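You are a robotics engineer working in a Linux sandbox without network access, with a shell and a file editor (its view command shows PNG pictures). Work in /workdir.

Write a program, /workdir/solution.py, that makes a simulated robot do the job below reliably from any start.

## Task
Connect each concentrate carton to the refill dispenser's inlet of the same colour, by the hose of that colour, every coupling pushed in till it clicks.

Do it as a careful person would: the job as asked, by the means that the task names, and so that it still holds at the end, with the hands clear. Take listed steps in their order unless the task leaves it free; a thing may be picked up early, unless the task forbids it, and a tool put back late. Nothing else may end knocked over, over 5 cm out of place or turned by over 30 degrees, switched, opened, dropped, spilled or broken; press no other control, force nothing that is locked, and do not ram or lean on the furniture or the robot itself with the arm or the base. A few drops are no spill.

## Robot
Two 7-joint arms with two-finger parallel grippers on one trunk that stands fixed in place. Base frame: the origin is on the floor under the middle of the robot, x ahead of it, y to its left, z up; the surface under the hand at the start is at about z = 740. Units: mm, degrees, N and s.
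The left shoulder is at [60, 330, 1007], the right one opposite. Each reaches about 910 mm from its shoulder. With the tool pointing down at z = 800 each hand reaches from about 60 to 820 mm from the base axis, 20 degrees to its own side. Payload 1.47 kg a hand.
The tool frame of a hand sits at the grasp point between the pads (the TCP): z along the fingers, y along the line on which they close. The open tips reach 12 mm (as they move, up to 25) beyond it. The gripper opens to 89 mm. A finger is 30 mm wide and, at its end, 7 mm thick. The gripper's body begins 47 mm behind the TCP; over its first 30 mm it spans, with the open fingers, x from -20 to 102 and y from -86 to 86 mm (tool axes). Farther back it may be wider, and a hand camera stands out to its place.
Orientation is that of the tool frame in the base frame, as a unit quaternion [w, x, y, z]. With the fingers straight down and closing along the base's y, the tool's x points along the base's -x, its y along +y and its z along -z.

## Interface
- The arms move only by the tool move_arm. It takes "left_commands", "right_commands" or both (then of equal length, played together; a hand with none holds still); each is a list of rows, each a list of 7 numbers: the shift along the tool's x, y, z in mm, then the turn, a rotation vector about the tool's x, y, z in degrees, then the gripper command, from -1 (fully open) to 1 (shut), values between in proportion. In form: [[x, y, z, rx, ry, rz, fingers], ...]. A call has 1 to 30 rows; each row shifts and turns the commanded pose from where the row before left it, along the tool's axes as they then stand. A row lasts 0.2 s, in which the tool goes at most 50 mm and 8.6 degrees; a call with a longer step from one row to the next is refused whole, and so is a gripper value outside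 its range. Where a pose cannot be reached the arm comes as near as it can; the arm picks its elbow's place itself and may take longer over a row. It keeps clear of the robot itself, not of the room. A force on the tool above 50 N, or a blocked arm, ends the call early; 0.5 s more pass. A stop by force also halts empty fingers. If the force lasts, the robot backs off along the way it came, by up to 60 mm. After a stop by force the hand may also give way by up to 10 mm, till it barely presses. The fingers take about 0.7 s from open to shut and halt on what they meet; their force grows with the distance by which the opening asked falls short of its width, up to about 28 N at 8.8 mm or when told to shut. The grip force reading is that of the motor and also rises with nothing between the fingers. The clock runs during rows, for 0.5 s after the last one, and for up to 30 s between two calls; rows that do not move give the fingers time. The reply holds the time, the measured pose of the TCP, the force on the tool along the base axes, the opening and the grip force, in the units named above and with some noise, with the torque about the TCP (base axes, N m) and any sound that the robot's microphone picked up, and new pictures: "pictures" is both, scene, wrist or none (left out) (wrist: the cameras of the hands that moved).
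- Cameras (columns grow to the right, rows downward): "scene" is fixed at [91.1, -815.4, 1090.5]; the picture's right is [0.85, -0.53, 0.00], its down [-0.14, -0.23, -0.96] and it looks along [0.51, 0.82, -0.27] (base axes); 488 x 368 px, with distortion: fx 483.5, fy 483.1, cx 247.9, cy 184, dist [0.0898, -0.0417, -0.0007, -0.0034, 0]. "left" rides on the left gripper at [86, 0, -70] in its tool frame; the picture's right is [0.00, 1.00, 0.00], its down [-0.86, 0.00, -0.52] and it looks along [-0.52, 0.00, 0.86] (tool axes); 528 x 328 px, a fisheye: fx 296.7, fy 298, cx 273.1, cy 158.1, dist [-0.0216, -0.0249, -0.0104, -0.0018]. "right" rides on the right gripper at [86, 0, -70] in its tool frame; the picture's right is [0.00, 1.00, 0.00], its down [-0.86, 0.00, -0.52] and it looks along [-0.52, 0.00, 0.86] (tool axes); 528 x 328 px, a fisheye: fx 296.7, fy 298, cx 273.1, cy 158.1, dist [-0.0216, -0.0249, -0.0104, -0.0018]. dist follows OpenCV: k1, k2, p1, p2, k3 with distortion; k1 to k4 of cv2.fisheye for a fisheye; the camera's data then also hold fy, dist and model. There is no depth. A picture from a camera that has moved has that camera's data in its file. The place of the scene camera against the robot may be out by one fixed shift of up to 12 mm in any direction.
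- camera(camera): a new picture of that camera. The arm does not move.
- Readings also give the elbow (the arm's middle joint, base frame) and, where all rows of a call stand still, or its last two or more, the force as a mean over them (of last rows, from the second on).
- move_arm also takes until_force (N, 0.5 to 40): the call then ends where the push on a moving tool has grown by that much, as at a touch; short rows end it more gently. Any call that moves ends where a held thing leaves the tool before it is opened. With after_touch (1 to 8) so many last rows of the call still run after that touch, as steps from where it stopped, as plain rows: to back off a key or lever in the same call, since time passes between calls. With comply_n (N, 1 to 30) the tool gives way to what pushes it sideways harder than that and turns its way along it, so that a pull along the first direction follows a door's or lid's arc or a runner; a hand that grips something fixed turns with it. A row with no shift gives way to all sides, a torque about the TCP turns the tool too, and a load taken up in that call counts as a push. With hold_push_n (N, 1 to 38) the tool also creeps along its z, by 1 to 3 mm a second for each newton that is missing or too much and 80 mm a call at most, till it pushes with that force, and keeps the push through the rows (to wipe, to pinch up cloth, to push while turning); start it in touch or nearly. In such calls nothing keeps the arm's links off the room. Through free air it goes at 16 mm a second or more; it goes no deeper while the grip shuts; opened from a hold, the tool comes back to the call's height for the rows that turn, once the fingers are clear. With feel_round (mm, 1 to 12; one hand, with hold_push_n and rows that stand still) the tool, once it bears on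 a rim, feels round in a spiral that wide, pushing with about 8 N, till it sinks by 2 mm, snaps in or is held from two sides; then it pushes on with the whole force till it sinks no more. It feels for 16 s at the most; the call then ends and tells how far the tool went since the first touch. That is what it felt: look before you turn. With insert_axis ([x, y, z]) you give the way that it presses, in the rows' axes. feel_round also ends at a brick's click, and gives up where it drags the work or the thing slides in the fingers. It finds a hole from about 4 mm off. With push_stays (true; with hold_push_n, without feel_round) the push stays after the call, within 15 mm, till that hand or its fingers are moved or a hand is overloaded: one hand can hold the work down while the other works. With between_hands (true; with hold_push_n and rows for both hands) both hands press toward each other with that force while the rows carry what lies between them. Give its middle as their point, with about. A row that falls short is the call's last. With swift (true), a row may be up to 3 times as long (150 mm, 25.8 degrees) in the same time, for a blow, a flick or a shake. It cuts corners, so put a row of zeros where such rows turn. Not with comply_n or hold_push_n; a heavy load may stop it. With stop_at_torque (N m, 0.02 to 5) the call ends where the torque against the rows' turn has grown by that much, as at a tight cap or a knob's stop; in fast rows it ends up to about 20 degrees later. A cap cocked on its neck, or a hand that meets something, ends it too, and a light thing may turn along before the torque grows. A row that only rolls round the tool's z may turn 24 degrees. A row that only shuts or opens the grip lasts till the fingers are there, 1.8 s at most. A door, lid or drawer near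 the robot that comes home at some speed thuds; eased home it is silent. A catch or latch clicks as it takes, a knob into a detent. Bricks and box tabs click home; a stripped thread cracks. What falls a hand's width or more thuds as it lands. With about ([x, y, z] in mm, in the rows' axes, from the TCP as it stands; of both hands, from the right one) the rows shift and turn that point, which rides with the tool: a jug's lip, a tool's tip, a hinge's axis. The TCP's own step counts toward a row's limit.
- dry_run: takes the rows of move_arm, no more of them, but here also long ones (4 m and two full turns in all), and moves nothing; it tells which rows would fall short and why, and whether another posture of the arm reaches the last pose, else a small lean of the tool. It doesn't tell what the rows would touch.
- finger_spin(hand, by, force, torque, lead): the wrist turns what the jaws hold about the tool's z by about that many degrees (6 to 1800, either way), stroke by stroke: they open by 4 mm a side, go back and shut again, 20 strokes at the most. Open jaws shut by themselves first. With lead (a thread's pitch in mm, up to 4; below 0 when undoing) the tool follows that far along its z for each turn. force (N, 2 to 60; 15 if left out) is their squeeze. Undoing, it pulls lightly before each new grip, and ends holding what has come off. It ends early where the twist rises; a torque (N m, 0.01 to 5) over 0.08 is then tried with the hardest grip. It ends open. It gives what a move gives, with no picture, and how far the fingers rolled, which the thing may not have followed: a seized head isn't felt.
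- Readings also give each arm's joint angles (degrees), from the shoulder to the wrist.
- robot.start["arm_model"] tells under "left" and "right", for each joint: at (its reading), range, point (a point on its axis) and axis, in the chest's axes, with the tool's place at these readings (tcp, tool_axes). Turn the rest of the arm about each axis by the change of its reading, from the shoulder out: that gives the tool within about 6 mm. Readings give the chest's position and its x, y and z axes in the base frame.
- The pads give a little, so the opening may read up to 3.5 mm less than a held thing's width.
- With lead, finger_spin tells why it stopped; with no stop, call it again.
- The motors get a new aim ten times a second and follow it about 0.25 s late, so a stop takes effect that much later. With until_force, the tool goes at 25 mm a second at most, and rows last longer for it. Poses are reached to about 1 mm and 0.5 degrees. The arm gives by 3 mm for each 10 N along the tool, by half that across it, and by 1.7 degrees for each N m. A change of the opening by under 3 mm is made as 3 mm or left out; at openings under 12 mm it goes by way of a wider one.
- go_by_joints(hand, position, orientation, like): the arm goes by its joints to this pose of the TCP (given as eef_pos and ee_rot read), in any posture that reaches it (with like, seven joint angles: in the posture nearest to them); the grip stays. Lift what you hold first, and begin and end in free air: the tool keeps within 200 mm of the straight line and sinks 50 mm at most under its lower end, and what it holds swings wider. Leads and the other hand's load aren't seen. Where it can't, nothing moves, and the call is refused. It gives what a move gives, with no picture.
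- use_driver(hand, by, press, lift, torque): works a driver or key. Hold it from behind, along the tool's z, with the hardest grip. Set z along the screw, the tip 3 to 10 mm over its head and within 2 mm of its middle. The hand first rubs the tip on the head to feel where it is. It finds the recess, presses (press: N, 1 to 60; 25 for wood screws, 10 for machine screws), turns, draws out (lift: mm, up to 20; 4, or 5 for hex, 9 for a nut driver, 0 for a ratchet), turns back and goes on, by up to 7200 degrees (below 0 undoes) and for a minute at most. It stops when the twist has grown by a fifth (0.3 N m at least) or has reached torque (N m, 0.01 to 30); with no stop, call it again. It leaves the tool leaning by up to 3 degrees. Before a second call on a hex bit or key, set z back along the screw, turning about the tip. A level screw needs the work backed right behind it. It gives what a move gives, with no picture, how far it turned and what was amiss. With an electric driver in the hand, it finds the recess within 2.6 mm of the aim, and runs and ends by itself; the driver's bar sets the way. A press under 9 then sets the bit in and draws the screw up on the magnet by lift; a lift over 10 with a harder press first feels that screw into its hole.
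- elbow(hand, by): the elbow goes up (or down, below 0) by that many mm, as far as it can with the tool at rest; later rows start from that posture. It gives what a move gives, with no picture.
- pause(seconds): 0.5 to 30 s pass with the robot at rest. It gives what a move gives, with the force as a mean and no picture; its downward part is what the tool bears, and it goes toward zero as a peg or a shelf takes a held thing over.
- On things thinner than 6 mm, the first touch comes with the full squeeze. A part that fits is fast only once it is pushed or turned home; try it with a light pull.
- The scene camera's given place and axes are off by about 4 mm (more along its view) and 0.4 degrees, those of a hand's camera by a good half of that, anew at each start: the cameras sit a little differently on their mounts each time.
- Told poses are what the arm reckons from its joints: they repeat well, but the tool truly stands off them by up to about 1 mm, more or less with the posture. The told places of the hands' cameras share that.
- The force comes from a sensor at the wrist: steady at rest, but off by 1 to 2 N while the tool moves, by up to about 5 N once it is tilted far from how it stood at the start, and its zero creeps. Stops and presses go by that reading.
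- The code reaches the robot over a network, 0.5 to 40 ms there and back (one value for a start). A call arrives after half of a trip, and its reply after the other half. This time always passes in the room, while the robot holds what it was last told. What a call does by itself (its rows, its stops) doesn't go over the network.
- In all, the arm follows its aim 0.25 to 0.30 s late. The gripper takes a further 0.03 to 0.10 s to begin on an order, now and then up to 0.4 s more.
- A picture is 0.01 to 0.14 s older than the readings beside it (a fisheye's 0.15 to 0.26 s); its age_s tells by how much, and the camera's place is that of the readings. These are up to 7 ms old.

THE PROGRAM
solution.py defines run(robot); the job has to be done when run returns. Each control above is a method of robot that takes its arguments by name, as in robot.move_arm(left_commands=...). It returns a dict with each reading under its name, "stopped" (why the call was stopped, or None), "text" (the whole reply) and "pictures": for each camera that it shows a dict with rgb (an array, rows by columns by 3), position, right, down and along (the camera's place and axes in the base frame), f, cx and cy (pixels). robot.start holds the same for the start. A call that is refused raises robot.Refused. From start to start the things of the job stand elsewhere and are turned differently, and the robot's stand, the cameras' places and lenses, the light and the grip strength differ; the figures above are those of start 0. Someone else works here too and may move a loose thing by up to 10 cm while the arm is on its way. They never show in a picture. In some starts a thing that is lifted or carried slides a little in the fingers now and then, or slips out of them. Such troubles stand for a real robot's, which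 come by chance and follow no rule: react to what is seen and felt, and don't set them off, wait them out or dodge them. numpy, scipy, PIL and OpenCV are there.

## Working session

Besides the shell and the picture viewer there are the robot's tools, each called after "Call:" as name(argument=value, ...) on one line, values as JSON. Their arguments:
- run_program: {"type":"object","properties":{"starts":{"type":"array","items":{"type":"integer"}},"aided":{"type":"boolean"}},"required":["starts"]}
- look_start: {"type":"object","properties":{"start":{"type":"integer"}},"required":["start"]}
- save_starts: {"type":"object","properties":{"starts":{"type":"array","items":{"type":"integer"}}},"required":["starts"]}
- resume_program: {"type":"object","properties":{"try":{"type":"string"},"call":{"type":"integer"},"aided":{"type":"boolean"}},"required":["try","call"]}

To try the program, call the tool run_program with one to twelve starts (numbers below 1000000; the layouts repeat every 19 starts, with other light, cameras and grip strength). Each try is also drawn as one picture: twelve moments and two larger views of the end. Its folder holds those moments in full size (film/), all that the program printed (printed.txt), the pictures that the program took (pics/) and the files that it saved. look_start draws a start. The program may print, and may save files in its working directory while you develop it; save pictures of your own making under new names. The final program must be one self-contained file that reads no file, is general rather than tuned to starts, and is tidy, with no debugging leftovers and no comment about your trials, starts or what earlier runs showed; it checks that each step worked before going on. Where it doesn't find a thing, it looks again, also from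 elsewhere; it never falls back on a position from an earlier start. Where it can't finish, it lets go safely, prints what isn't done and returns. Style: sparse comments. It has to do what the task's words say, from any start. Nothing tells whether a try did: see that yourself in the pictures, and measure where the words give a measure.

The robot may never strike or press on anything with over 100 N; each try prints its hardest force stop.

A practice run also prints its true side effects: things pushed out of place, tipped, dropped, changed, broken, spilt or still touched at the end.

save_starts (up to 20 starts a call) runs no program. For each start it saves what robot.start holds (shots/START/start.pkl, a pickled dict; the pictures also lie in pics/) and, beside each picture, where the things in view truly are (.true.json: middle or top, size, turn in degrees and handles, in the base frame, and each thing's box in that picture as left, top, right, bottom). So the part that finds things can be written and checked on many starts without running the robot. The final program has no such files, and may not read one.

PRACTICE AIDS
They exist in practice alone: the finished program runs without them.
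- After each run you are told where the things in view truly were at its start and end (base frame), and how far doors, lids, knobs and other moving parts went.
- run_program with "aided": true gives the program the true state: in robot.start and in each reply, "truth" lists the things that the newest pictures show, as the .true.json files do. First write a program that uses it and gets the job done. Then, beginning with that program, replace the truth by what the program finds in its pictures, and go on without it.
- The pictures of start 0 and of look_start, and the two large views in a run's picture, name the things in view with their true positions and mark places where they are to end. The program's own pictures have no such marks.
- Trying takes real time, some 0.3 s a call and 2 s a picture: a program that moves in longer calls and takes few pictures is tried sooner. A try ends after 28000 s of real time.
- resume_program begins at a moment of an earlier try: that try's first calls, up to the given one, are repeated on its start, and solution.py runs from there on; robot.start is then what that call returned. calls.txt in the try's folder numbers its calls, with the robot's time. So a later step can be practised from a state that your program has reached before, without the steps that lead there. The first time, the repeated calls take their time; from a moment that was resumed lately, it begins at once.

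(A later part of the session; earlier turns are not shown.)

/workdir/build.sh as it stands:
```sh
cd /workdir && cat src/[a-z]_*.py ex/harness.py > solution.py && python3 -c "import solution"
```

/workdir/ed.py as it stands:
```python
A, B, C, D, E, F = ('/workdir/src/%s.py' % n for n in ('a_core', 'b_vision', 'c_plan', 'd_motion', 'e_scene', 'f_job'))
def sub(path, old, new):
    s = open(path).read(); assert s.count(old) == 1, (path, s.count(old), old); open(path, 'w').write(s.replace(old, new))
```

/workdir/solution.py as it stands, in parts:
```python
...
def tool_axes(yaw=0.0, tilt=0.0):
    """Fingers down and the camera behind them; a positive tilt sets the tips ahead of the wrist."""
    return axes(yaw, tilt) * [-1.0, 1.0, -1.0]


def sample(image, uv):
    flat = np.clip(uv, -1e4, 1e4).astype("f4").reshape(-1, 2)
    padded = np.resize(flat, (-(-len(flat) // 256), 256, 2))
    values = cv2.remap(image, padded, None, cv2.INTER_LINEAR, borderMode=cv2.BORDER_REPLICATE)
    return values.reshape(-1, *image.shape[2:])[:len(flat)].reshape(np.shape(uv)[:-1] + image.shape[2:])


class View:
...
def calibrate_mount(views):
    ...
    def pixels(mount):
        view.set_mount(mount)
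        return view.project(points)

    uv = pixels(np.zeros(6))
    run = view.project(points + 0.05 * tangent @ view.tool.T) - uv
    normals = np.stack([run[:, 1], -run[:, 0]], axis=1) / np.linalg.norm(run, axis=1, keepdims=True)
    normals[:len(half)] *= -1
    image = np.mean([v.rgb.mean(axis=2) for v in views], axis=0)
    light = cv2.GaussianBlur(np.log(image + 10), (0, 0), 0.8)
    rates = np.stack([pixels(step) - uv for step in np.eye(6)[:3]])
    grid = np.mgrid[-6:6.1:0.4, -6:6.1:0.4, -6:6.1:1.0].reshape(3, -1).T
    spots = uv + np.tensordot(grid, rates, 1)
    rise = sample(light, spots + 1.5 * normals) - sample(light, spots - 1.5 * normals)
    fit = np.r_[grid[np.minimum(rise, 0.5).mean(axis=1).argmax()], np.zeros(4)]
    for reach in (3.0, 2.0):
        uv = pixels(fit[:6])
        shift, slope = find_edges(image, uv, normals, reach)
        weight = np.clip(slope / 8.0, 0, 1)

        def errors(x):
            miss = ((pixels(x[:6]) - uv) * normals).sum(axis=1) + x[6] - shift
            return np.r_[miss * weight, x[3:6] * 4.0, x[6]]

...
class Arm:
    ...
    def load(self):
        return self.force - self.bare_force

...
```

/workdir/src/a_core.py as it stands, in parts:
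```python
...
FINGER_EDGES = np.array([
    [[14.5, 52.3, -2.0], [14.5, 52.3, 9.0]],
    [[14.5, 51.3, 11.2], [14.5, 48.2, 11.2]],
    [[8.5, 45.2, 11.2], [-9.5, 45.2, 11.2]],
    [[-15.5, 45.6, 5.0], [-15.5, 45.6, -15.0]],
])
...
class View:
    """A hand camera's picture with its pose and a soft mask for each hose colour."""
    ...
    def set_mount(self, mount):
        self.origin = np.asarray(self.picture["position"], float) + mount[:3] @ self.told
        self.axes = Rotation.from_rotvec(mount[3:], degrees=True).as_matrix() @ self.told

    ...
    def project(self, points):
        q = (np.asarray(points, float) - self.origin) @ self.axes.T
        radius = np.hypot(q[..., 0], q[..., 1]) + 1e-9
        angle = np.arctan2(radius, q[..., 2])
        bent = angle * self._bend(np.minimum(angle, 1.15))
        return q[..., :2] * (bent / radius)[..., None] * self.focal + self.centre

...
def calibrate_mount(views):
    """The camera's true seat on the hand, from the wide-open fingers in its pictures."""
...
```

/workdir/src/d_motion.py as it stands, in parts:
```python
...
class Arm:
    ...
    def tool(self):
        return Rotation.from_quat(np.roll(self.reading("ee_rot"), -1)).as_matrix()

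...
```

```bash
cd /workdir && p(){ sed -n "/^-- $2 /,/^survey/p" runs/$1/notes.txt | cut -c1-190; }; p 022_start96 261; p 022_start90 445; p 022_start92 644;  p 022_start80 606; p 022_start80 523; python3 br.py 022_start92 15 30 | cut -c1-300
```

```text
-- 261 right yellow [475.4 -93.8 750.9] -9 plug [ 524. -260.  780.]
   socket yellow [ 536. -260.  780.] (([ 537.1, -258.6,  779.3]), (-14.3), 1.0)
   socket yellow [ 547.4 -258.6  779.3] (([ 544.9, -258.7,  779.6]), (-14.9), 1.0)
   socket yellow [ 547.6 -258.7  779.6] (([ 545.3, -258.5,  779.4]), (-15.5), 1.0)
   socket yellow [ 547.5 -258.5  779.4] (([ 545.9, -258.5,  778.6]), (-14.6), 1.0)
   coupling [476.  -93.3 749. ] ypr [-9.   0.4  0.5] 0.95
   entry 0.0 0.0 0.0 0.0
   carried [ 0.2  0.1 -0.2]
   in hand [-0.2  0.   0.5] 0.0 2.0
   no click: push 11 touch 1.0 depth 0.9 [-15.7   2.    7.5]
   felt [ 8.8 -9.6  2.4] None
   stop 349 ('right', ([ 526.6, -272.5,  802.6]), ([-32. ,   1.5,  -2.6])) stopped in row 3 (right hand): the force on the tool passed its limit 
   no click: push 29 touch 10.2 depth 24.2 [-24.    1.5   1.2]
   regrip 0.0
survey 369 pi(42,121,0)23/0.9/30 pu(65,141,1)-16/1.0/30 pu(46,219,1)-12/0.9/30 bl(158,367,1)44/1.0/30 bl(129,322,1)51/1.0/30 ye(32,-226,0)-26/0.8/30 ye(66,52,3)35/0.6/30
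-- 445 right yellow [ 619.9 -188.5  750. ] -1 plug [ 638. -185.  780.]
   socket yellow [ 650. -185.  780.] (([ 650.3, -185.1,  779.9]), (-0.0), 1.0)
   coupling [ 620.7 -189.4  748.6] ypr [-1.3  1.7 -5.4] 0.98
   entry 0.0 0.0 0.0 0.0
   carried [ 0.2  0.  -0. ]
   in hand [ 0.8 -0.  -0.2] -0.75 5.0
   no click: push 11 touch -1.0 depth -1.1 [-16.2  -2.8   4.6]
   stop 486 ('right', ([ 614.8, -185.7,  792.5]), ([-8.1,  0.2,  1.2])) stopped in row 5 (right hand): it sank and bears again, or is held fro
   felt [ 2.7 -0.6 -7.9] None
   no click: push 13 touch 2.4 depth 2.4 [-16.8  -3.7   6.3]
   stop 500 ('right', ([ 615.1, -186.2,  792.5]), ([-8.1,  0.6,  1. ])) stopped in row 5 (right hand): it sank and bears again, or is held fro
   felt [ 3.  -1.1 -7.9] None
   no click: push 10 touch 2.6 depth 2.7 [-16.5  -4.2   7.4]
FAILED plug
   stop 510 ('right', ([ 544.9, -183.9,  778.6]), ([-0.1,  0.2,  2.9])) stopped in row 9 (right hand): the force on the tool changed by as muc
survey 520 bl(159,130,0)56/1.0/30 gr(199,-363,0)-73/1.0/30 ye(84,-300,0)-25/0.9/30 ye(85,-183,1)-9/0.9/30
-- 644 left blue [548.2 128.8 755.3] 52 plug [638. 145. 780.]
   socket blue [650. 145. 780.] (([645.5, 147.2, 781.2]), (0.6), 1.0)
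   coupling [548.7 123.6 751.1] ypr [53.3 -1.9  2.6] 0.99
   entry 0.0 0.0 0.0 0.0
   carried [ 0.1 -0.5  0. ]
   in hand [ 0.  -0.   0.7] -0.5 -6.0
   no click: push 12 touch 1.6 depth 2.2 [-14.9  -0.1   2.3]
   felt [ 5.1 -2.  -7.8] None
   no click: push 31 touch 5.4 depth 19.1 [-32.5   1.1  -0.9]
   regrip 18.0
   no click: push 18 touch 17.5 depth 20.0 [-18.5  -1.3   1.5]
   regrip 18.4
   no click: push 0 touch 0.0 depth 20.3 [-0.2 -0.2 -0.1]
   regrip 0.0
survey 763 pi(43,34,1)10/0.7/30 bl(28,89,5)26/0.9/30
-- 606 left blue [501.3  74.  757.3] 80 plug [638. 142. 780.]
   socket blue [650. 142. 780.] (([648.9, 144.3, 780.1]), (-0.3), 1.0)
   coupling [504.   74.7 752.2] ypr [ 78.  -14.3 -12.8] 0.78
   entry 1.0 10.0 0.0 0.0
   carried [ 0.4 -0.5 -0.6]
   in hand [0.5 0.  0.2] -1.5 -1.0
   no click: push 38 touch 3.9 depth 19.7 [-38.3   0.5   1.3]
   regrip 18.0
   heard snap push 37 touch 4.3 depth 9.5 [-35.4   1.7   4.2]
survey 702 gr(104,-336,1)-52/0.9/30 ye(119,-351,0)-72/0.9/30
-- 523 left blue [594.7 157.5 751.6] 4 plug [ 637.3 -145.3  779.4]
   socket blue [ 649.3 -145.3  779.4] (([ 650. , -145.4,  780.2]), (-0.4), 1.0)
   stop 528 ('left', ([ 597.6, -190.1,  892.6]), ([ 0.9, -0.3, -0.8])) out of reach
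   entry inf 0.0 0.0 0.0
FAILED pick
survey 537 bl(82,256,0)12/1.0/30 bl(53,157,2)3/1.0/30 gr(104,-336,2)-51/0.8/30 ye(120,-350,1)-72/0.9/30

#15 643 644 left blue [548 128 755] 52 plug [638 145 780] <no click: push 12 touch 1 depth 2 [-14 -0 2]> <felt [5 -2 -7] None> <no click: push 31 touch 5 depth 19 [-32 1 -0]> <regrip 18> <no click: push 18 touch 17 depth 20 [-18 -1 1]> <regrip 18> <no click: push 0 touch 0 depth 20 [-0 -0 -0]> <regr
#16 763 764 left blue [621 90 754] 26 plug [633 147 781] snap 38 3.0 14.0
#17 824 825 left pink [607 33 749 ] 11 plug [638 55 780] snap 24 4.8 15.6
#18 879 <cpu 104 calls 879>
```

```bash
cd /workdir && cat t24.py; python3 - <<'E'
import pickle,numpy as np
np.set_printoptions(precision=1,suppress=True,linewidth=200)
import solution as S
from scipy.spatial.transform import Rotation as R
for run,a,b,h in (('022_start90',452,492,'right'),):
    L=pickle.load(open(f'runs/{run}/log.pkl','rb'));print(run)
    for i in range(a,b):
        n,kw,r=L[i]
        if h+'_eef_pos' not in r: print(i,n);continue
        T=R.from_quat(np.roll(r[h+'_ee_rot'],-1)).as_matrix()@S.tool_axes(0,12).T
        print(i,len(kw.get(h+'_commands',[])),np.array(r[h+'_eef_pos']),R.from_matrix(T).as_rotvec(True),np.array(r[h+'_ft_force']),np.array(r[h+'_wrist_torque'])*100,r[h+'_width'],str(r['stopped'])[20:260] if r['stopped'] else '')
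E
```

```text
import pickle,cv2,numpy as np,re,sys
tiles=[]
for run,calls in (('018_start11',(489,736)),('018_start9',(491,620)),('018_start27',(782,578,526,472))):
    L=pickle.load(open(f'runs/{run}/log.pkl','rb'))
    for c in calls:
        k=next(i for i in range(c,len(L)) if L[i][0]=='camera' and 15<L[i-1][2][L[i][1]['camera']+'_width']<20)
        p=L[k][2]['pictures'][L[k][1]['camera']];im=cv2.imdecode(p['rgb'],1)
        t=cv2.resize(im[160:328,210:335],None,fx=3,fy=3,interpolation=cv2.INTER_CUBIC);t=(255*(t/255)**.6).astype(np.uint8)
        cv2.putText(t,f'{run[-2:]} {k}',(5,20),0,.7,(255,255,0),2);tiles.append(t)
        print(run,k,[l.strip() for l in open(f'runs/{run}/notes.txt').read().split('\n-- %d '%c)[1].split('\n') if 'in hand' in l][0])
cv2.imwrite('v/t.png',np.vstack([np.hstack(tiles[:4]),np.hstack(tiles[4:])])[...,::-1])
022_start90
452 7 [ 602.4 -233.6  881.2] [-0.1  0.1 -0.6] [-0.3  0.5 -0.1] [-9. -7. -1.] 88.7 
453 7 [ 588.7 -188.6  870.1] [-0.1  0.1 -0.6] [-0.3  0.4 -0.2] [-7. -7. -1.] 88.3 
454 4 [ 592.1 -188.   870.3] [-0.1  0.1 -1.4] [-0.4  0.3 -0.2] [-6. -9.  0.] 27.6 
455 16 [ 603.2 -187.9  795.6] [-0.1  0.1 -1.4] [-0.4  0.3  0. ] [-6. -9.  0.] 27.6 
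456 12 [ 609.3 -189.   769.6] [-0.1  0.1 -1.4] [-0.3  0.3  0. ] [-7. -8. -1.] 27.6 
457 3 [ 607.8 -190.   769.9] [ 0.4 -0.1 -1.3] [-0.4  0.3 -0.1] [-6. -9. -1.] 27.6 
458 3 [ 609.2 -189.2  769.5] [-0.1  0.1 -0.8] [-0.3  0.3  0. ] [-6. -8.  0.] 27.6 
459 3 [ 609.3 -189.2  769.6] [-0.1  0.1 -0.8] [-0.3  0.2  0.1] [-8. -8. -1.] 18.1 
460 6 [ 583.3 -189.4  777.4] [-0.1 -0.1 -0.9] [ 0.2  0.3 -0.3] [-6. -8. -2.] 18.1 
461 11 [ 585.1 -189.2  828.4] [-0.1  0.1 -0.8] [-0.5  0.6 -0.7] [-10. -13.  -2.] 18.1 
462 1 [ 584.3 -184.5  829.2] [-0.1  0.1 -0.4] [-0.1  0.3 -0.4] [-6. -8. -1.] 18.1 
463 1 [ 587.3 -185.3  828.1] [-0.1  0.1  0.1] [-0.2  0.3 -0.3] [-6. -8. -1.] 18.1 
464 9 [ 604.8 -184.7  800.4] [ 0.3 -0.4  0. ] [-0.3  0.5 -0.1] [-10.  -7.  -2.] 18.1 
465 2 [ 604.8 -184.9  800.8] [ 0.2 -0.5  0.1] [-0.3  0.4  0. ] [-9. -7. -1.] 18.1 
466 3 [ 605.5 -185.1  800.6] [-0.1  0.2  0.1] [-0.2  0.4 -0.2] [-8. -7. -1.] 18.1 
467 camera
468 3 [ 608.2 -185.4  800. ] [-0.1  0.2  0.1] [-0.5  0.5 -0.2] [-8. -9. -1.] 18.1 
469 3 [ 610.6 -184.8  800. ] [-0.1  0.2  0.1] [-0.4  0.2 -0.3] [-4. -7.  0.] 18.1 
470 3 [ 611.1 -184.9  799.7] [-0.3 -0.1  0.2] [-3.5  0.5  0. ] [-9. -3. -1.] 18.1 
471 3 [ 611.1 -184.8  799.8] [-0.2  0.1  0.1] [-7.  -0.7  1. ] [-9.  1. -5.] 18.1 
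472 3 [ 611.  -184.9  799.5] [-0.4  0.2  0.2] [-11.2  -1.    2.3] [-8.  1. -6.] 18.1 
473 3 [ 611.  -184.8  799.5] [-0.5  0.3  0.1] [-16.5  -2.3   4.4] [-11.   1. -11.] 18.1 
474 3 [ 610.9 -185.   799.1] [-0.4 -0.3  0.3] [-7.9  0.4  0.1] [-6.  5. -1.] 18.1 
475 3 [ 610.9 -185.   799.4] [ 0.1 -0.1  0. ] [-5.2  0.8 -1.1] [-5.  7.  1.] 18.1 
476 3 [ 610.9 -185.1  800. ] [ 0.1 -0.2  0. ] [-3.9  0.5 -0.5] [-6.  3. -1.] 18.1 
477 3 [ 610.8 -185.8  800.8] [ 0.1 -0.1  0.1] [-3.2  0.7  0.1] [-6. -1.  0.] 18.1 
478 2 [ 606.1 -186.5  801.2] [ 0.  -0.2  0. ] [-0.1  0.3 -0.2] [-7. -6. -1.] 18.1 
479 2 [ 604.8 -184.8  800. ] [ 0.1 -0.2  0. ] [-0.3  0.2 -0.1] [-5. -5.  0.] 18.1 
480 2 [ 604.8 -184.8  800.1] [ 0.1 -0.2  0. ] [-0.4  0.3 -0.2] [-7. -7.  0.] 18.1 
481 3 [ 604.8 -184.8  800.1] [ 0.1 -0.2  0. ] [-0.4  0.4 -0.1] [-8. -7. -1.] 18.1 
482 3 [ 606.2 -184.9  801.1] [-0.2  0.5 -0. ] [-0.2  0.3 -0.2] [-7. -4. -1.] 18.1 
483 3 [ 604.5 -185.7  799.9] [ 0.1 -0.4  0. ] [-0.1  0.3 -0.2] [-7. -5. -1.] 18.1 
484 1 [ 609.5 -185.8  800.1] [ 0.1 -0.3  0. ] [-0.2  0.4 -0.3] [-7. -4. -1.] 18.1 
485 5 [ 614.8 -185.7  792.5] [-0.1  0.7  0.7] [-2.1  0.1  0.4] [-5. -2. -1.] 18.1 ght hand): it sank and bears again, or is held from two sides; the commanded pose is now the measured one
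486 4 [ 614.7 -185.7  792.5] [-0.1  0.7  0.7] [-0.6  0.2 -0.1] [-4.  0. -1.] 18.1 
487 3 [ 614.5 -185.8  792.1] [0.2 0.1 0.7] [-5.6 -0.5  2.7] [-4. -4. -2.] 18.1 
488 3 [ 614.4 -185.7  792. ] [-0.2 -0.1  0.8] [-7.8 -1.4  2.7] [-5.  2. -6.] 18.1 
489 3 [ 614.5 -185.6  792. ] [-0.3  0.1  0.7] [-13.5  -3.    4.9] [ -9.   0. -11.] 18.1 
490 3 [ 614.5 -185.6  792.1] [-0.3  0.2  0.8] [-17.8  -3.5   6.1] [ -8.   2. -13.] 18.1 
491 3 [ 614.5 -185.7  792.1] [-0.2  0.2  0.8] [-9.  -1.3  1.6] [-3. 10. -4.] 18.1 
```

```bash
cd /workdir && cat > t32.py <<'E'
import re,glob,pickle,numpy as np,sys
np.set_printoptions(precision=1,suppress=True,linewidth=200)
for d in sorted(sum((glob.glob(f'runs/{p}*') for p in sys.argv[1:]),[])):
    try: T=open(d+'/notes.txt').read()
    except Exception: continue
    LOG=None
    for blk in T.split('\n-- ')[1:]:
        m=re.search(r'in hand (.*)\n(?:.*stop.*\n)?(?:.*probe.*\n)?\s*no click: push (\d+) touch (\S+) depth (\S+).*\n(?:.*stop.*\n)?\s*felt (\[.*\])(.*\n.*)',blk)
        if not m: continue
        LOG=LOG or pickle.load(open(d+'/log.pkl','rb'))
        k,h=blk.split()[:2];k=int(k)
        sock=[float(x) for x in re.findall(r'-?\d+\.\d*',re.findall(r'socket .*',blk.split('coupling')[0])[-1])][3:7]
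        f=next(i for i in range(k,len(LOG)) if 'feel_round' in LOG[i][1])
        idx=[i for i in range(k,f) if h+'_ft_force' in LOG[i][2]]
        cam=max(i for i in range(k,f) if LOG[i][0]=='camera')
        top=min((i for i in idx if i>cam),key=lambda i:LOG[i][2][h+'_ft_force'][0])
        g=lambda i,key:np.array(LOG[i][2][h+key])
        out=[]
        for i in (top-1,top):
            F=g(i,'_ft_force')-g(cam-1,'_ft_force');Q=1000*(g(i,'_wrist_torque')-g(cam-1,'_wrist_torque'));p=g(i,'_eef_pos')
            rx=sock[0]-p[0]
            out.append(np.array([(rx*F[1]-Q[2])/F[0]+p[1]-sock[1],(Q[1]+rx*F[2])/F[0]+p[2]-sock[2]]))
        print(d[5:],k,h[0],'hand',re.sub(r'\[.*\]','',m[1]),'depth',m[4],'yaw',sock[3],'contact',*out,'felt',re.sub(r'\s+',' ',m[5]),'OK' if 'snap' in m[6] else 'no')
E
python3 t32.py 015 016 018 019 020 022
```

```text
018_start11 489 l hand  -0.75 -4.0 depth 0.5 yaw -0.0 contact [-4.6 -4.2] [-4.7 -1. ] felt [7.3 1.2 4.5] no
018_start27 578 l hand  -8.75 0.0 depth 3.1 yaw -0.1 contact [-0.8 -1.2] [-1.  -6.1] felt [ 8.4 -1.4 1.1] no
018_start27 782 r hand  0.0 -7.0 depth -0.1 yaw 0.1 contact [ 0.9 -2. ] [ 1.9 -3.4] felt [ -0.2 -6.5 -11.1] no
018_start9 491 l hand  -1.25 0.0 depth 2.0 yaw -0.0 contact [ 0.3 -1.3] [ 0.2 -4.7] felt [ 8.1 -1.5 3.7] no
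019_start4 334 r hand  0.0 -3.0 depth -0.2 yaw -0.2 contact [-1.6 -4. ] [-2.4 -5. ] felt [ 5.1 -0.4 3.6] OK
020_start76 474 r hand  0.75 -4.0 depth 2.0 yaw -0.0 contact [-1.1 -3.9] [ 0.1 -4.3] felt [8. 0.6 1.8] OK
020_start76 545 l hand  -8.25 -2.0 depth 1.2 yaw 0.0 contact [-1.9 -5.5] [-1.4 -2.5] felt [ 7.1 -3.9 3.6] OK
020_start77 1137 r hand  -1.5 0.0 depth -0.3 yaw -13.6 contact [ 2.1 -2.7] [ 2.6 -1.5] felt [ 2.2 -4.3 -1.8] no
020_start77 1241 r hand  -1.5 1.0 depth -0.2 yaw -5.7 contact [ 3.7 -3.8] [ 3.7 -6.7] felt [ 2.7 -2.7 -6.1] no
020_start81 241 l hand  -1.25 0.0 depth 0.5 yaw -0.3 contact [-1.4 -5.4] [-1.8 -0.1] felt [ 7.5 -0.7 3. ] OK
020_start81 353 r hand  0.0 0.0 depth -0.9 yaw -0.2 contact [1.6 1.7] [ 2.4 -2.3] felt [6.3 0.2 2. ] OK
020_start81 498 r hand  0.0 -2.0 depth -0.5 yaw 0.0 contact [ 4.9 -1.9] [ 3.5 -2.8] felt [ 6.5 -0.1 2.5] OK
022_start90 445 r hand  -0.75 5.0 depth -1.1 yaw -0.0 contact [0.7 3.4] [0.7 3.6] felt [ 2.7 -0.6 -7.9] no
022_start92 644 l hand  -0.5 -6.0 depth 2.2 yaw 0.6 contact [5.2 3.6] [3.8 1.5] felt [ 5.1 -2. -7.8] no
022_start96 261 r hand  0.0 2.0 depth 0.9 yaw -14.6 contact [ 1.  -5.5] [ 0.5 -4.1] felt [ 8.8 -9.6 2.4] no
```

```bash
cd /workdir && python3 - <<'E'
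import re,glob,numpy as np
np.set_printoptions(precision=1,suppress=True,linewidth=200)
ALL=[]
for d in sorted(glob.glob('runs/01[689]*')+glob.glob('runs/02[02]*')):
    try: T=open(d+'/notes.txt').read()
    except Exception: continue
    rows={'left':[],'right':[]}
    for blk in T.split('\n-- ')[1:]:
        h=blk.split()[1]
        for l in re.findall(r'\n   socket .*',blk):
            m=[float(x) for x in re.findall(r'-?\d+\.\d*',l)]
            if len(m)<8 or h not in rows or abs(m[6])>2: continue
            x,y,z=m[3:6];e=np.array([x-round(x/50)*50,(y+5)-round((y+5)/10)*10,z-780])
            if abs(e[0])<6: rows[h].append(e);ALL.append(e)
    print(d[5:],*[(h[0],len(v),np.median(v,0),np.std(v,0)) for h,v in rows.items() if v])
A=np.array(ALL);print(A.std(0),np.corrcoef(A.T))
E
```

```text
016_start10 ('l', 5, array([-1. ,  0.1, -0.3]), array([0.5, 0.2, 0.4])) ('r', 6, array([-0.7, -0.2, -0.4]), array([0.3, 0.1, 0.1]))
016_start12 ('l', 4, array([-0.6,  0.5, -0.6]), array([0.2, 0.1, 0.3])) ('r', 7, array([-1. ,  0.2, -0.6]), array([0.6, 0.2, 0.5]))
016_start32 ('l', 6, array([-0.1, -1. ,  0.3]), array([0.7, 0.3, 0.5])) ('r', 3, array([-1.1,  0.1, -0.7]), array([0.2, 0.1, 0. ]))
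016_start34 ('l', 6, array([-0.5, -0.1, -0.1]), array([0.3, 0.9, 0.2])) ('r', 3, array([-1.5, -0.5,  0.2]), array([0.7, 0.2, 0.2]))
016_start36 ('l', 5, array([-1.4, -0.1, -0.9]), array([0.7, 0.8, 0.3])) ('r', 5, array([-0.2, -0.5,  0. ]), array([0.8, 0.3, 0.2]))
018_start11 ('l', 5, array([-0.5,  0.3, -0.3]), array([0.2, 0.2, 0.1])) ('r', 4, array([-0.7, -0.4, -0.2]), array([0.4, 0.1, 0.2]))
018_start27 ('l', 5, array([ 0.1, -0.1,  0.4]), array([0.7, 0.9, 0.4])) ('r', 5, array([-1.1, -0.2, -0.9]), array([0.6, 0.2, 0.6]))
018_start6 ('l', 2, array([-0.2,  0.3,  0.3]), array([0.1, 0.1, 0.1])) ('r', 7, array([0.5, 0.3, 0.1]), array([0.5, 0.3, 0.4]))
018_start9 ('l', 4, array([-1.4, -0.3, -0.9]), array([0.2, 0.1, 0.1])) ('r', 8, array([-1.2,  0.5, -0.6]), array([0.5, 0.3, 0.3]))
019_start14 ('l', 5, array([-0.9, -0.2, -0.2]), array([0.1, 0.1, 0.1])) ('r', 6, array([-1.5,  0.5, -0.6]), array([0.4, 0.1, 0.3]))
019_start16 ('l', 3, array([-1.5,  0.3, -0.2]), array([0.2, 1. , 0.2])) ('r', 7, array([-0.5,  0.4,  0. ]), array([0.3, 0.4, 0.2]))
019_start18 ('l', 6, array([-0.1,  0.5,  0.4]), array([0.5, 0.1, 0.2])) ('r', 4, array([-0.6, -0.2,  0.1]), array([0.2, 0. , 0.2]))
019_start4 ('l', 4, array([-1.8, -0.2, -1.1]), array([0.3, 0.4, 0.3])) ('r', 8, array([-0.2, -0.3,  0.8]), array([0.2, 0.8, 0.6]))
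020_start76 ('l', 4, array([-1.2,  0.5, -0.6]), array([0.5, 0.1, 0.3])) ('r', 8, array([-0.6,  0.5, -0.6]), array([0.4, 0.2, 0.2]))
020_start77 ('l', 5, array([-0.6, -0.6,  0.1]), array([0.5, 0. , 0.1])) ('r', 6, array([-0.7, -0.4, -0.4]), array([0.5, 0.4, 0.2]))
020_start78 ('l', 6, array([-0.5, -0.3,  0.4]), array([0.7, 0.1, 0.3])) ('r', 4, array([-0.6, -0. , -0.7]), array([0.3, 0.2, 0.2]))
020_start79 ('l', 5, array([-1.2, -0.1, -0.4]), array([0.2, 0.1, 0.2])) ('r', 5, array([-0.8, -0.2,  0.1]), array([0.5, 0.1, 0.3]))
020_start81 ('l', 6, array([-0.4, -0.4,  0. ]), array([0.5, 1.3, 0.4])) ('r', 4, array([-0.5, -1.8, -1.3]), array([1.4, 2. , 0.9]))
022_start80 ('l', 5, array([-1.1, -0.7,  0.1]), array([0.6, 0.3, 0.1])) ('r', 8, array([-1.1, -0.6, -0.7]), array([0.5, 0.4, 0.3]))
022_start83 ('l', 6, array([-1. , -0.4, -0.1]), array([0.6, 0.1, 0.2])) ('r', 4, array([-1.2, -0.4, -0.3]), array([0.3, 0.1, 0.3]))
022_start90 ('l', 5, array([-1. ,  0.3, -0.3]), array([0.8, 0.2, 0.6])) ('r', 7, array([-0.3, -0.1, -0.1]), array([0.5, 0.3, 0.2]))
022_start92 ('l', 4, array([-4.4,  2.5,  1.5]), array([0.4, 1. , 0.3])) ('r', 7, array([-0.2, -0.4,  0. ]), array([0.5, 0.3, 0.3]))
022_start96 ('l', 7, array([-0.7, -0.4, -0.4]), array([0.2, 0.1, 0.1])) ('r', 4, array([-1. , -0.3, -0.4]), array([0.6, 2. , 0.3]))
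[0.8 0.8 0.6] [[ 1.  -0.3 -0.2]
 [-0.3  1.   0.1]
 [-0.2  0.1  1. ]]
```

```bash
cd /workdir && cat > t33.py <<'E'
import pickle,numpy as np,cv2,sys,solution as S
from scipy.spatial.transform import Rotation as R
np.set_printoptions(precision=2,suppress=True,linewidth=200)
def views(L,h,a,b,mount=np.zeros(6),rich=np.ones(5)):
    out=[]
    for i in range(a,b):
        n,kw,r=L[i];p=(r.get('pictures') or {}).get(h)
        if p is None or n=='start': continue
        q=r if h+'_eef_pos' in r else L[i-1][2]
        out.append(S.View(dict(p,rgb=cv2.imdecode(p['rgb'],1)),np.array(q[h+'_eef_pos']),R.from_quat(np.roll(q[h+'_ee_rot'],-1)).as_matrix(),q[h+'_width'],mount,rich))
    return out
if __name__=='__main__':
  tiles=[]
  for a in sys.argv[1:]:
    run,h=a.split(':');L=pickle.load(open(f'runs/{run}/log.pkl','rb'))
    V=views(L,h,1,12)[:3];m=S.calibrate_mount(V);print(a,m,[v.picture['f'] for v in V][:1])
    v=V[0];v.set_mount(m);Z=4
    im=np.mean([x.rgb for x in V],0);im=cv2.resize((255*(im/255)**.6).astype(np.uint8),None,fx=Z,fy=Z,interpolation=cv2.INTER_CUBIC)
    al=np.linspace(0,1,8)[:,None,None];half=(S.FINGER_EDGES[:,0]*(1-al)+S.FINGER_EDGES[:,1]*al).reshape(-1,3)
    row=[]
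    for sd in (-1,1):
        uv=(v.project(v.tcp+half*[1,sd,1]@v.tool.T)+.5)*Z
        for u in uv: cv2.circle(im,tuple(int(x) for x in u),1,(255,0,0),-1)
        c=uv.mean(0).astype(int);row.append(np.pad(im,((200,200),(200,200),(0,0)))[c[1]-0:c[1]+420,c[0]+20:c[0]+380])
    tiles.append(np.hstack(row))
  cv2.imwrite('v/s.png',np.vstack([np.hstack(tiles[k:k+2]) for k in range(0,len(tiles),2)])[...,::-1])
E
python3 t33.py 022_start92:left 022_start92:right 022_start90:left 022_start80:left
```

```text
022_start92:left [ 1.54  0.57  5.35 -0.    0.04  0.71] [296.7]
022_start92:right [-1.92 -0.47 -0.94 -0.    0.02  0.01] [296.7]
022_start90:left [1.   0.24 0.23 0.   0.02 0.21] [296.7]
022_start80:left [-0.27  0.53  1.4  -0.   -0.01  0.08] [296.7]
```

View /workdir/v/s.png

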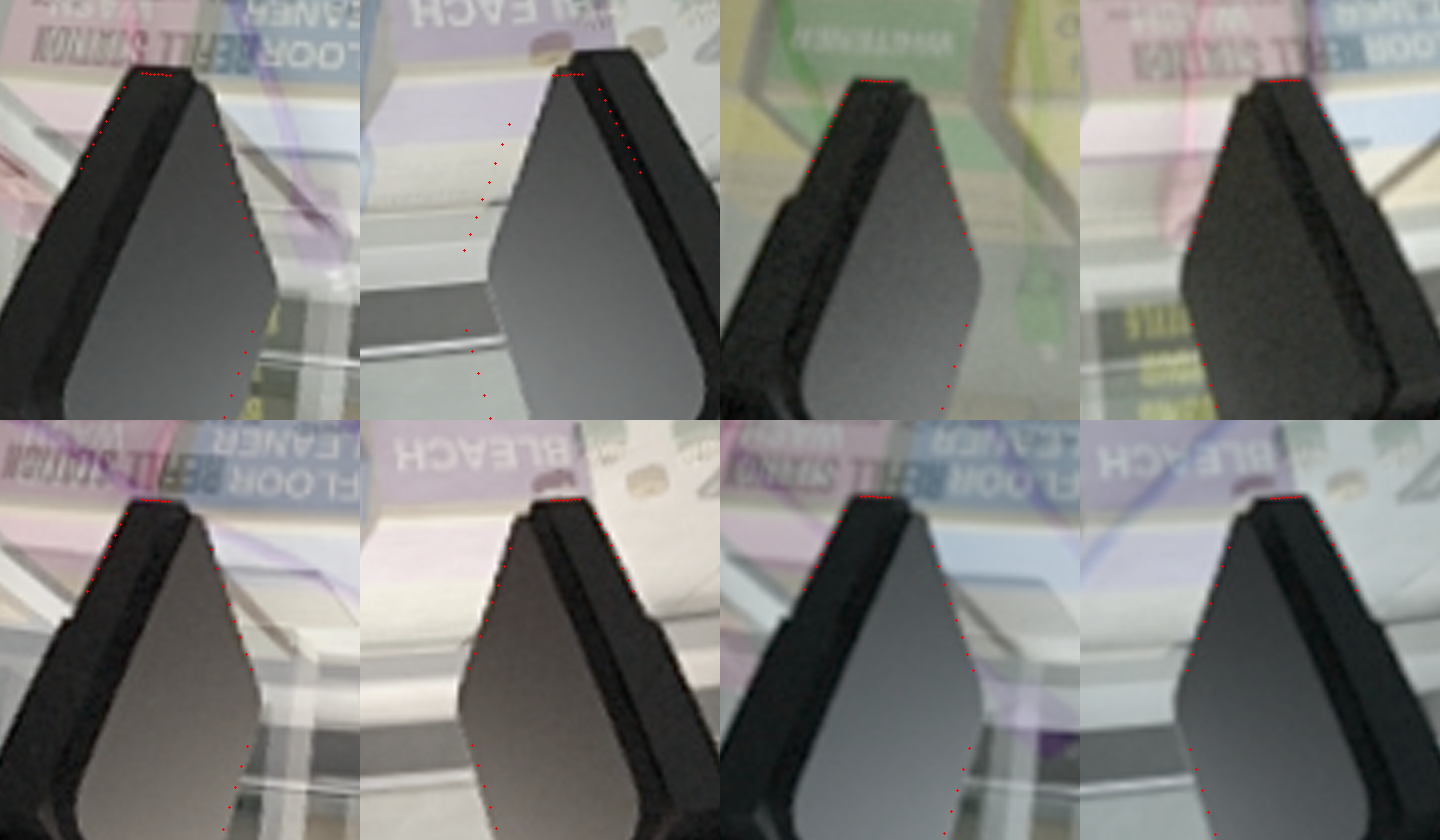

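```bash
cd /workdir && cp solution.py ex/sol_022.py && python3 - <<'E'
from ed import *
sub(A,'''    rates = np.stack([pixels(step) - uv for step in np.eye(6)[:3]])
    grid = np.mgrid[-6:6.1:0.4, -6:6.1:0.4, -6:6.1:1.0].reshape(3, -1).T
    spots = uv + np.tensordot(grid, rates, 1)
    rise = sample(light, spots + 1.5 * normals) - sample(light, spots - 1.5 * normals)
    fit = np.r_[grid[np.minimum(rise, 0.5).mean(axis=1).argmax()], np.zeros(4)]
''','''    grid, steps, trials = np.mgrid[-9:9.1:0.4, -9:9.1:0.4].reshape(2, -1).T, np.eye(6), []
    for depth in range(-14, 15):
        uv = pixels(depth * steps[2])
        spots = uv + np.tensordot(grid, [pixels(depth * steps[2] + step) - uv for step in steps[:2]], 1)
        rise = np.minimum(sample(light, spots + 1.5 * normals) - sample(light, spots - 1.5 * normals), 0.5).mean(axis=1)
        trials.append((rise.max(), *grid[rise.argmax()], depth))
    fit = np.r_[max(trials)[1:], np.zeros(4)]
''')
E
sh build.sh; cat > t34.py <<'E'
from t33 import *
import glob,time
sys.path.insert(0,'ex');import sol_022 as O
M=[]
for d in sorted(glob.glob('runs/01[5689]*')+glob.glob('runs/02[02]*')):
    try: L=pickle.load(open(d+'/log.pkl','rb'))[:14]
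    except Exception: continue
    for h in ('left','right'):
        V=views(L,h,1,12)[:3];t=time.time();m=S.calibrate_mount(V);t=time.time()-t;o=O.calibrate_mount(V);M.append(m)
        if abs(m-o).max()>.15 or abs(m[:3]).max()>4: print(d,h,m,o,'%.1fs'%t)
M=np.array(M);print(len(M),M.std(0),abs(M).max(0))
E
python3 t34.py; python3 t33.py 022_start92:left 022_start92:right
```

```text
runs/015_start3 right [ 0.65 -0.58 -4.01 -0.01 -0.    0.01] [ 0.65 -0.58 -4.01 -0.01 -0.    0.01] 0.1s
runs/015_start5 right [ 2.05 -1.47 -4.72 -0.01  0.03  0.13] [ 2.04 -1.47 -4.72 -0.01  0.03  0.13] 0.1s
runs/015_start7 left [ 0.09  1.09 -5.62  0.   -0.01  0.12] [ 0.09  1.09 -5.62  0.   -0.01  0.13] 0.1s
runs/016_start10 right [ 2.08 -2.43  8.21 -0.    0.02  0.17] [ 2.08 -2.43  8.21 -0.    0.02  0.17] 0.1s
runs/016_start12 left [ 1.15  0.78  6.1  -0.01  0.03  0.27] [ 1.14  0.78  6.1  -0.01  0.03  0.27] 0.1s
runs/016_start32 left [-0.59  2.38  7.91 -0.02 -0.06 -0.05] [-0.59  2.38  7.9  -0.02 -0.06 -0.05] 0.1s
runs/016_start36 right [-2.72 -0.87 -5.66 -0.01 -0.01 -0.29] [-2.73 -0.86 -5.66 -0.01 -0.01 -0.29] 0.1s
runs/020_start76 left [ 4.24  1.32 -1.97  0.    0.01 -0.26] [ 4.23  1.32 -1.97  0.    0.01 -0.26] 0.1s
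runs/020_start77 right [-0.17  0.12 -5.52  0.    0.01  0.01] [-0.18  0.12 -5.52  0.    0.01  0.01] 0.1s
runs/020_start81 left [-0.94  1.32  5.03 -0.01 -0.    0.06] [-0.94  1.32  5.03 -0.01 -0.    0.05] 0.1s
runs/022_start92 left [-0.31  2.24  9.44 -0.   -0.05 -0.06] [ 1.54  0.57  5.35 -0.    0.04  0.71] 0.1s
58 [1.52 1.28 3.32 0.01 0.03 0.14] [4.24 3.65 9.44 0.02 0.11 0.33]
022_start92:left [-0.31  2.24  9.44 -0.   -0.05 -0.06] [296.7]
022_start92:right [-1.93 -0.48 -0.94 -0.    0.02  0.01] [296.7]
```

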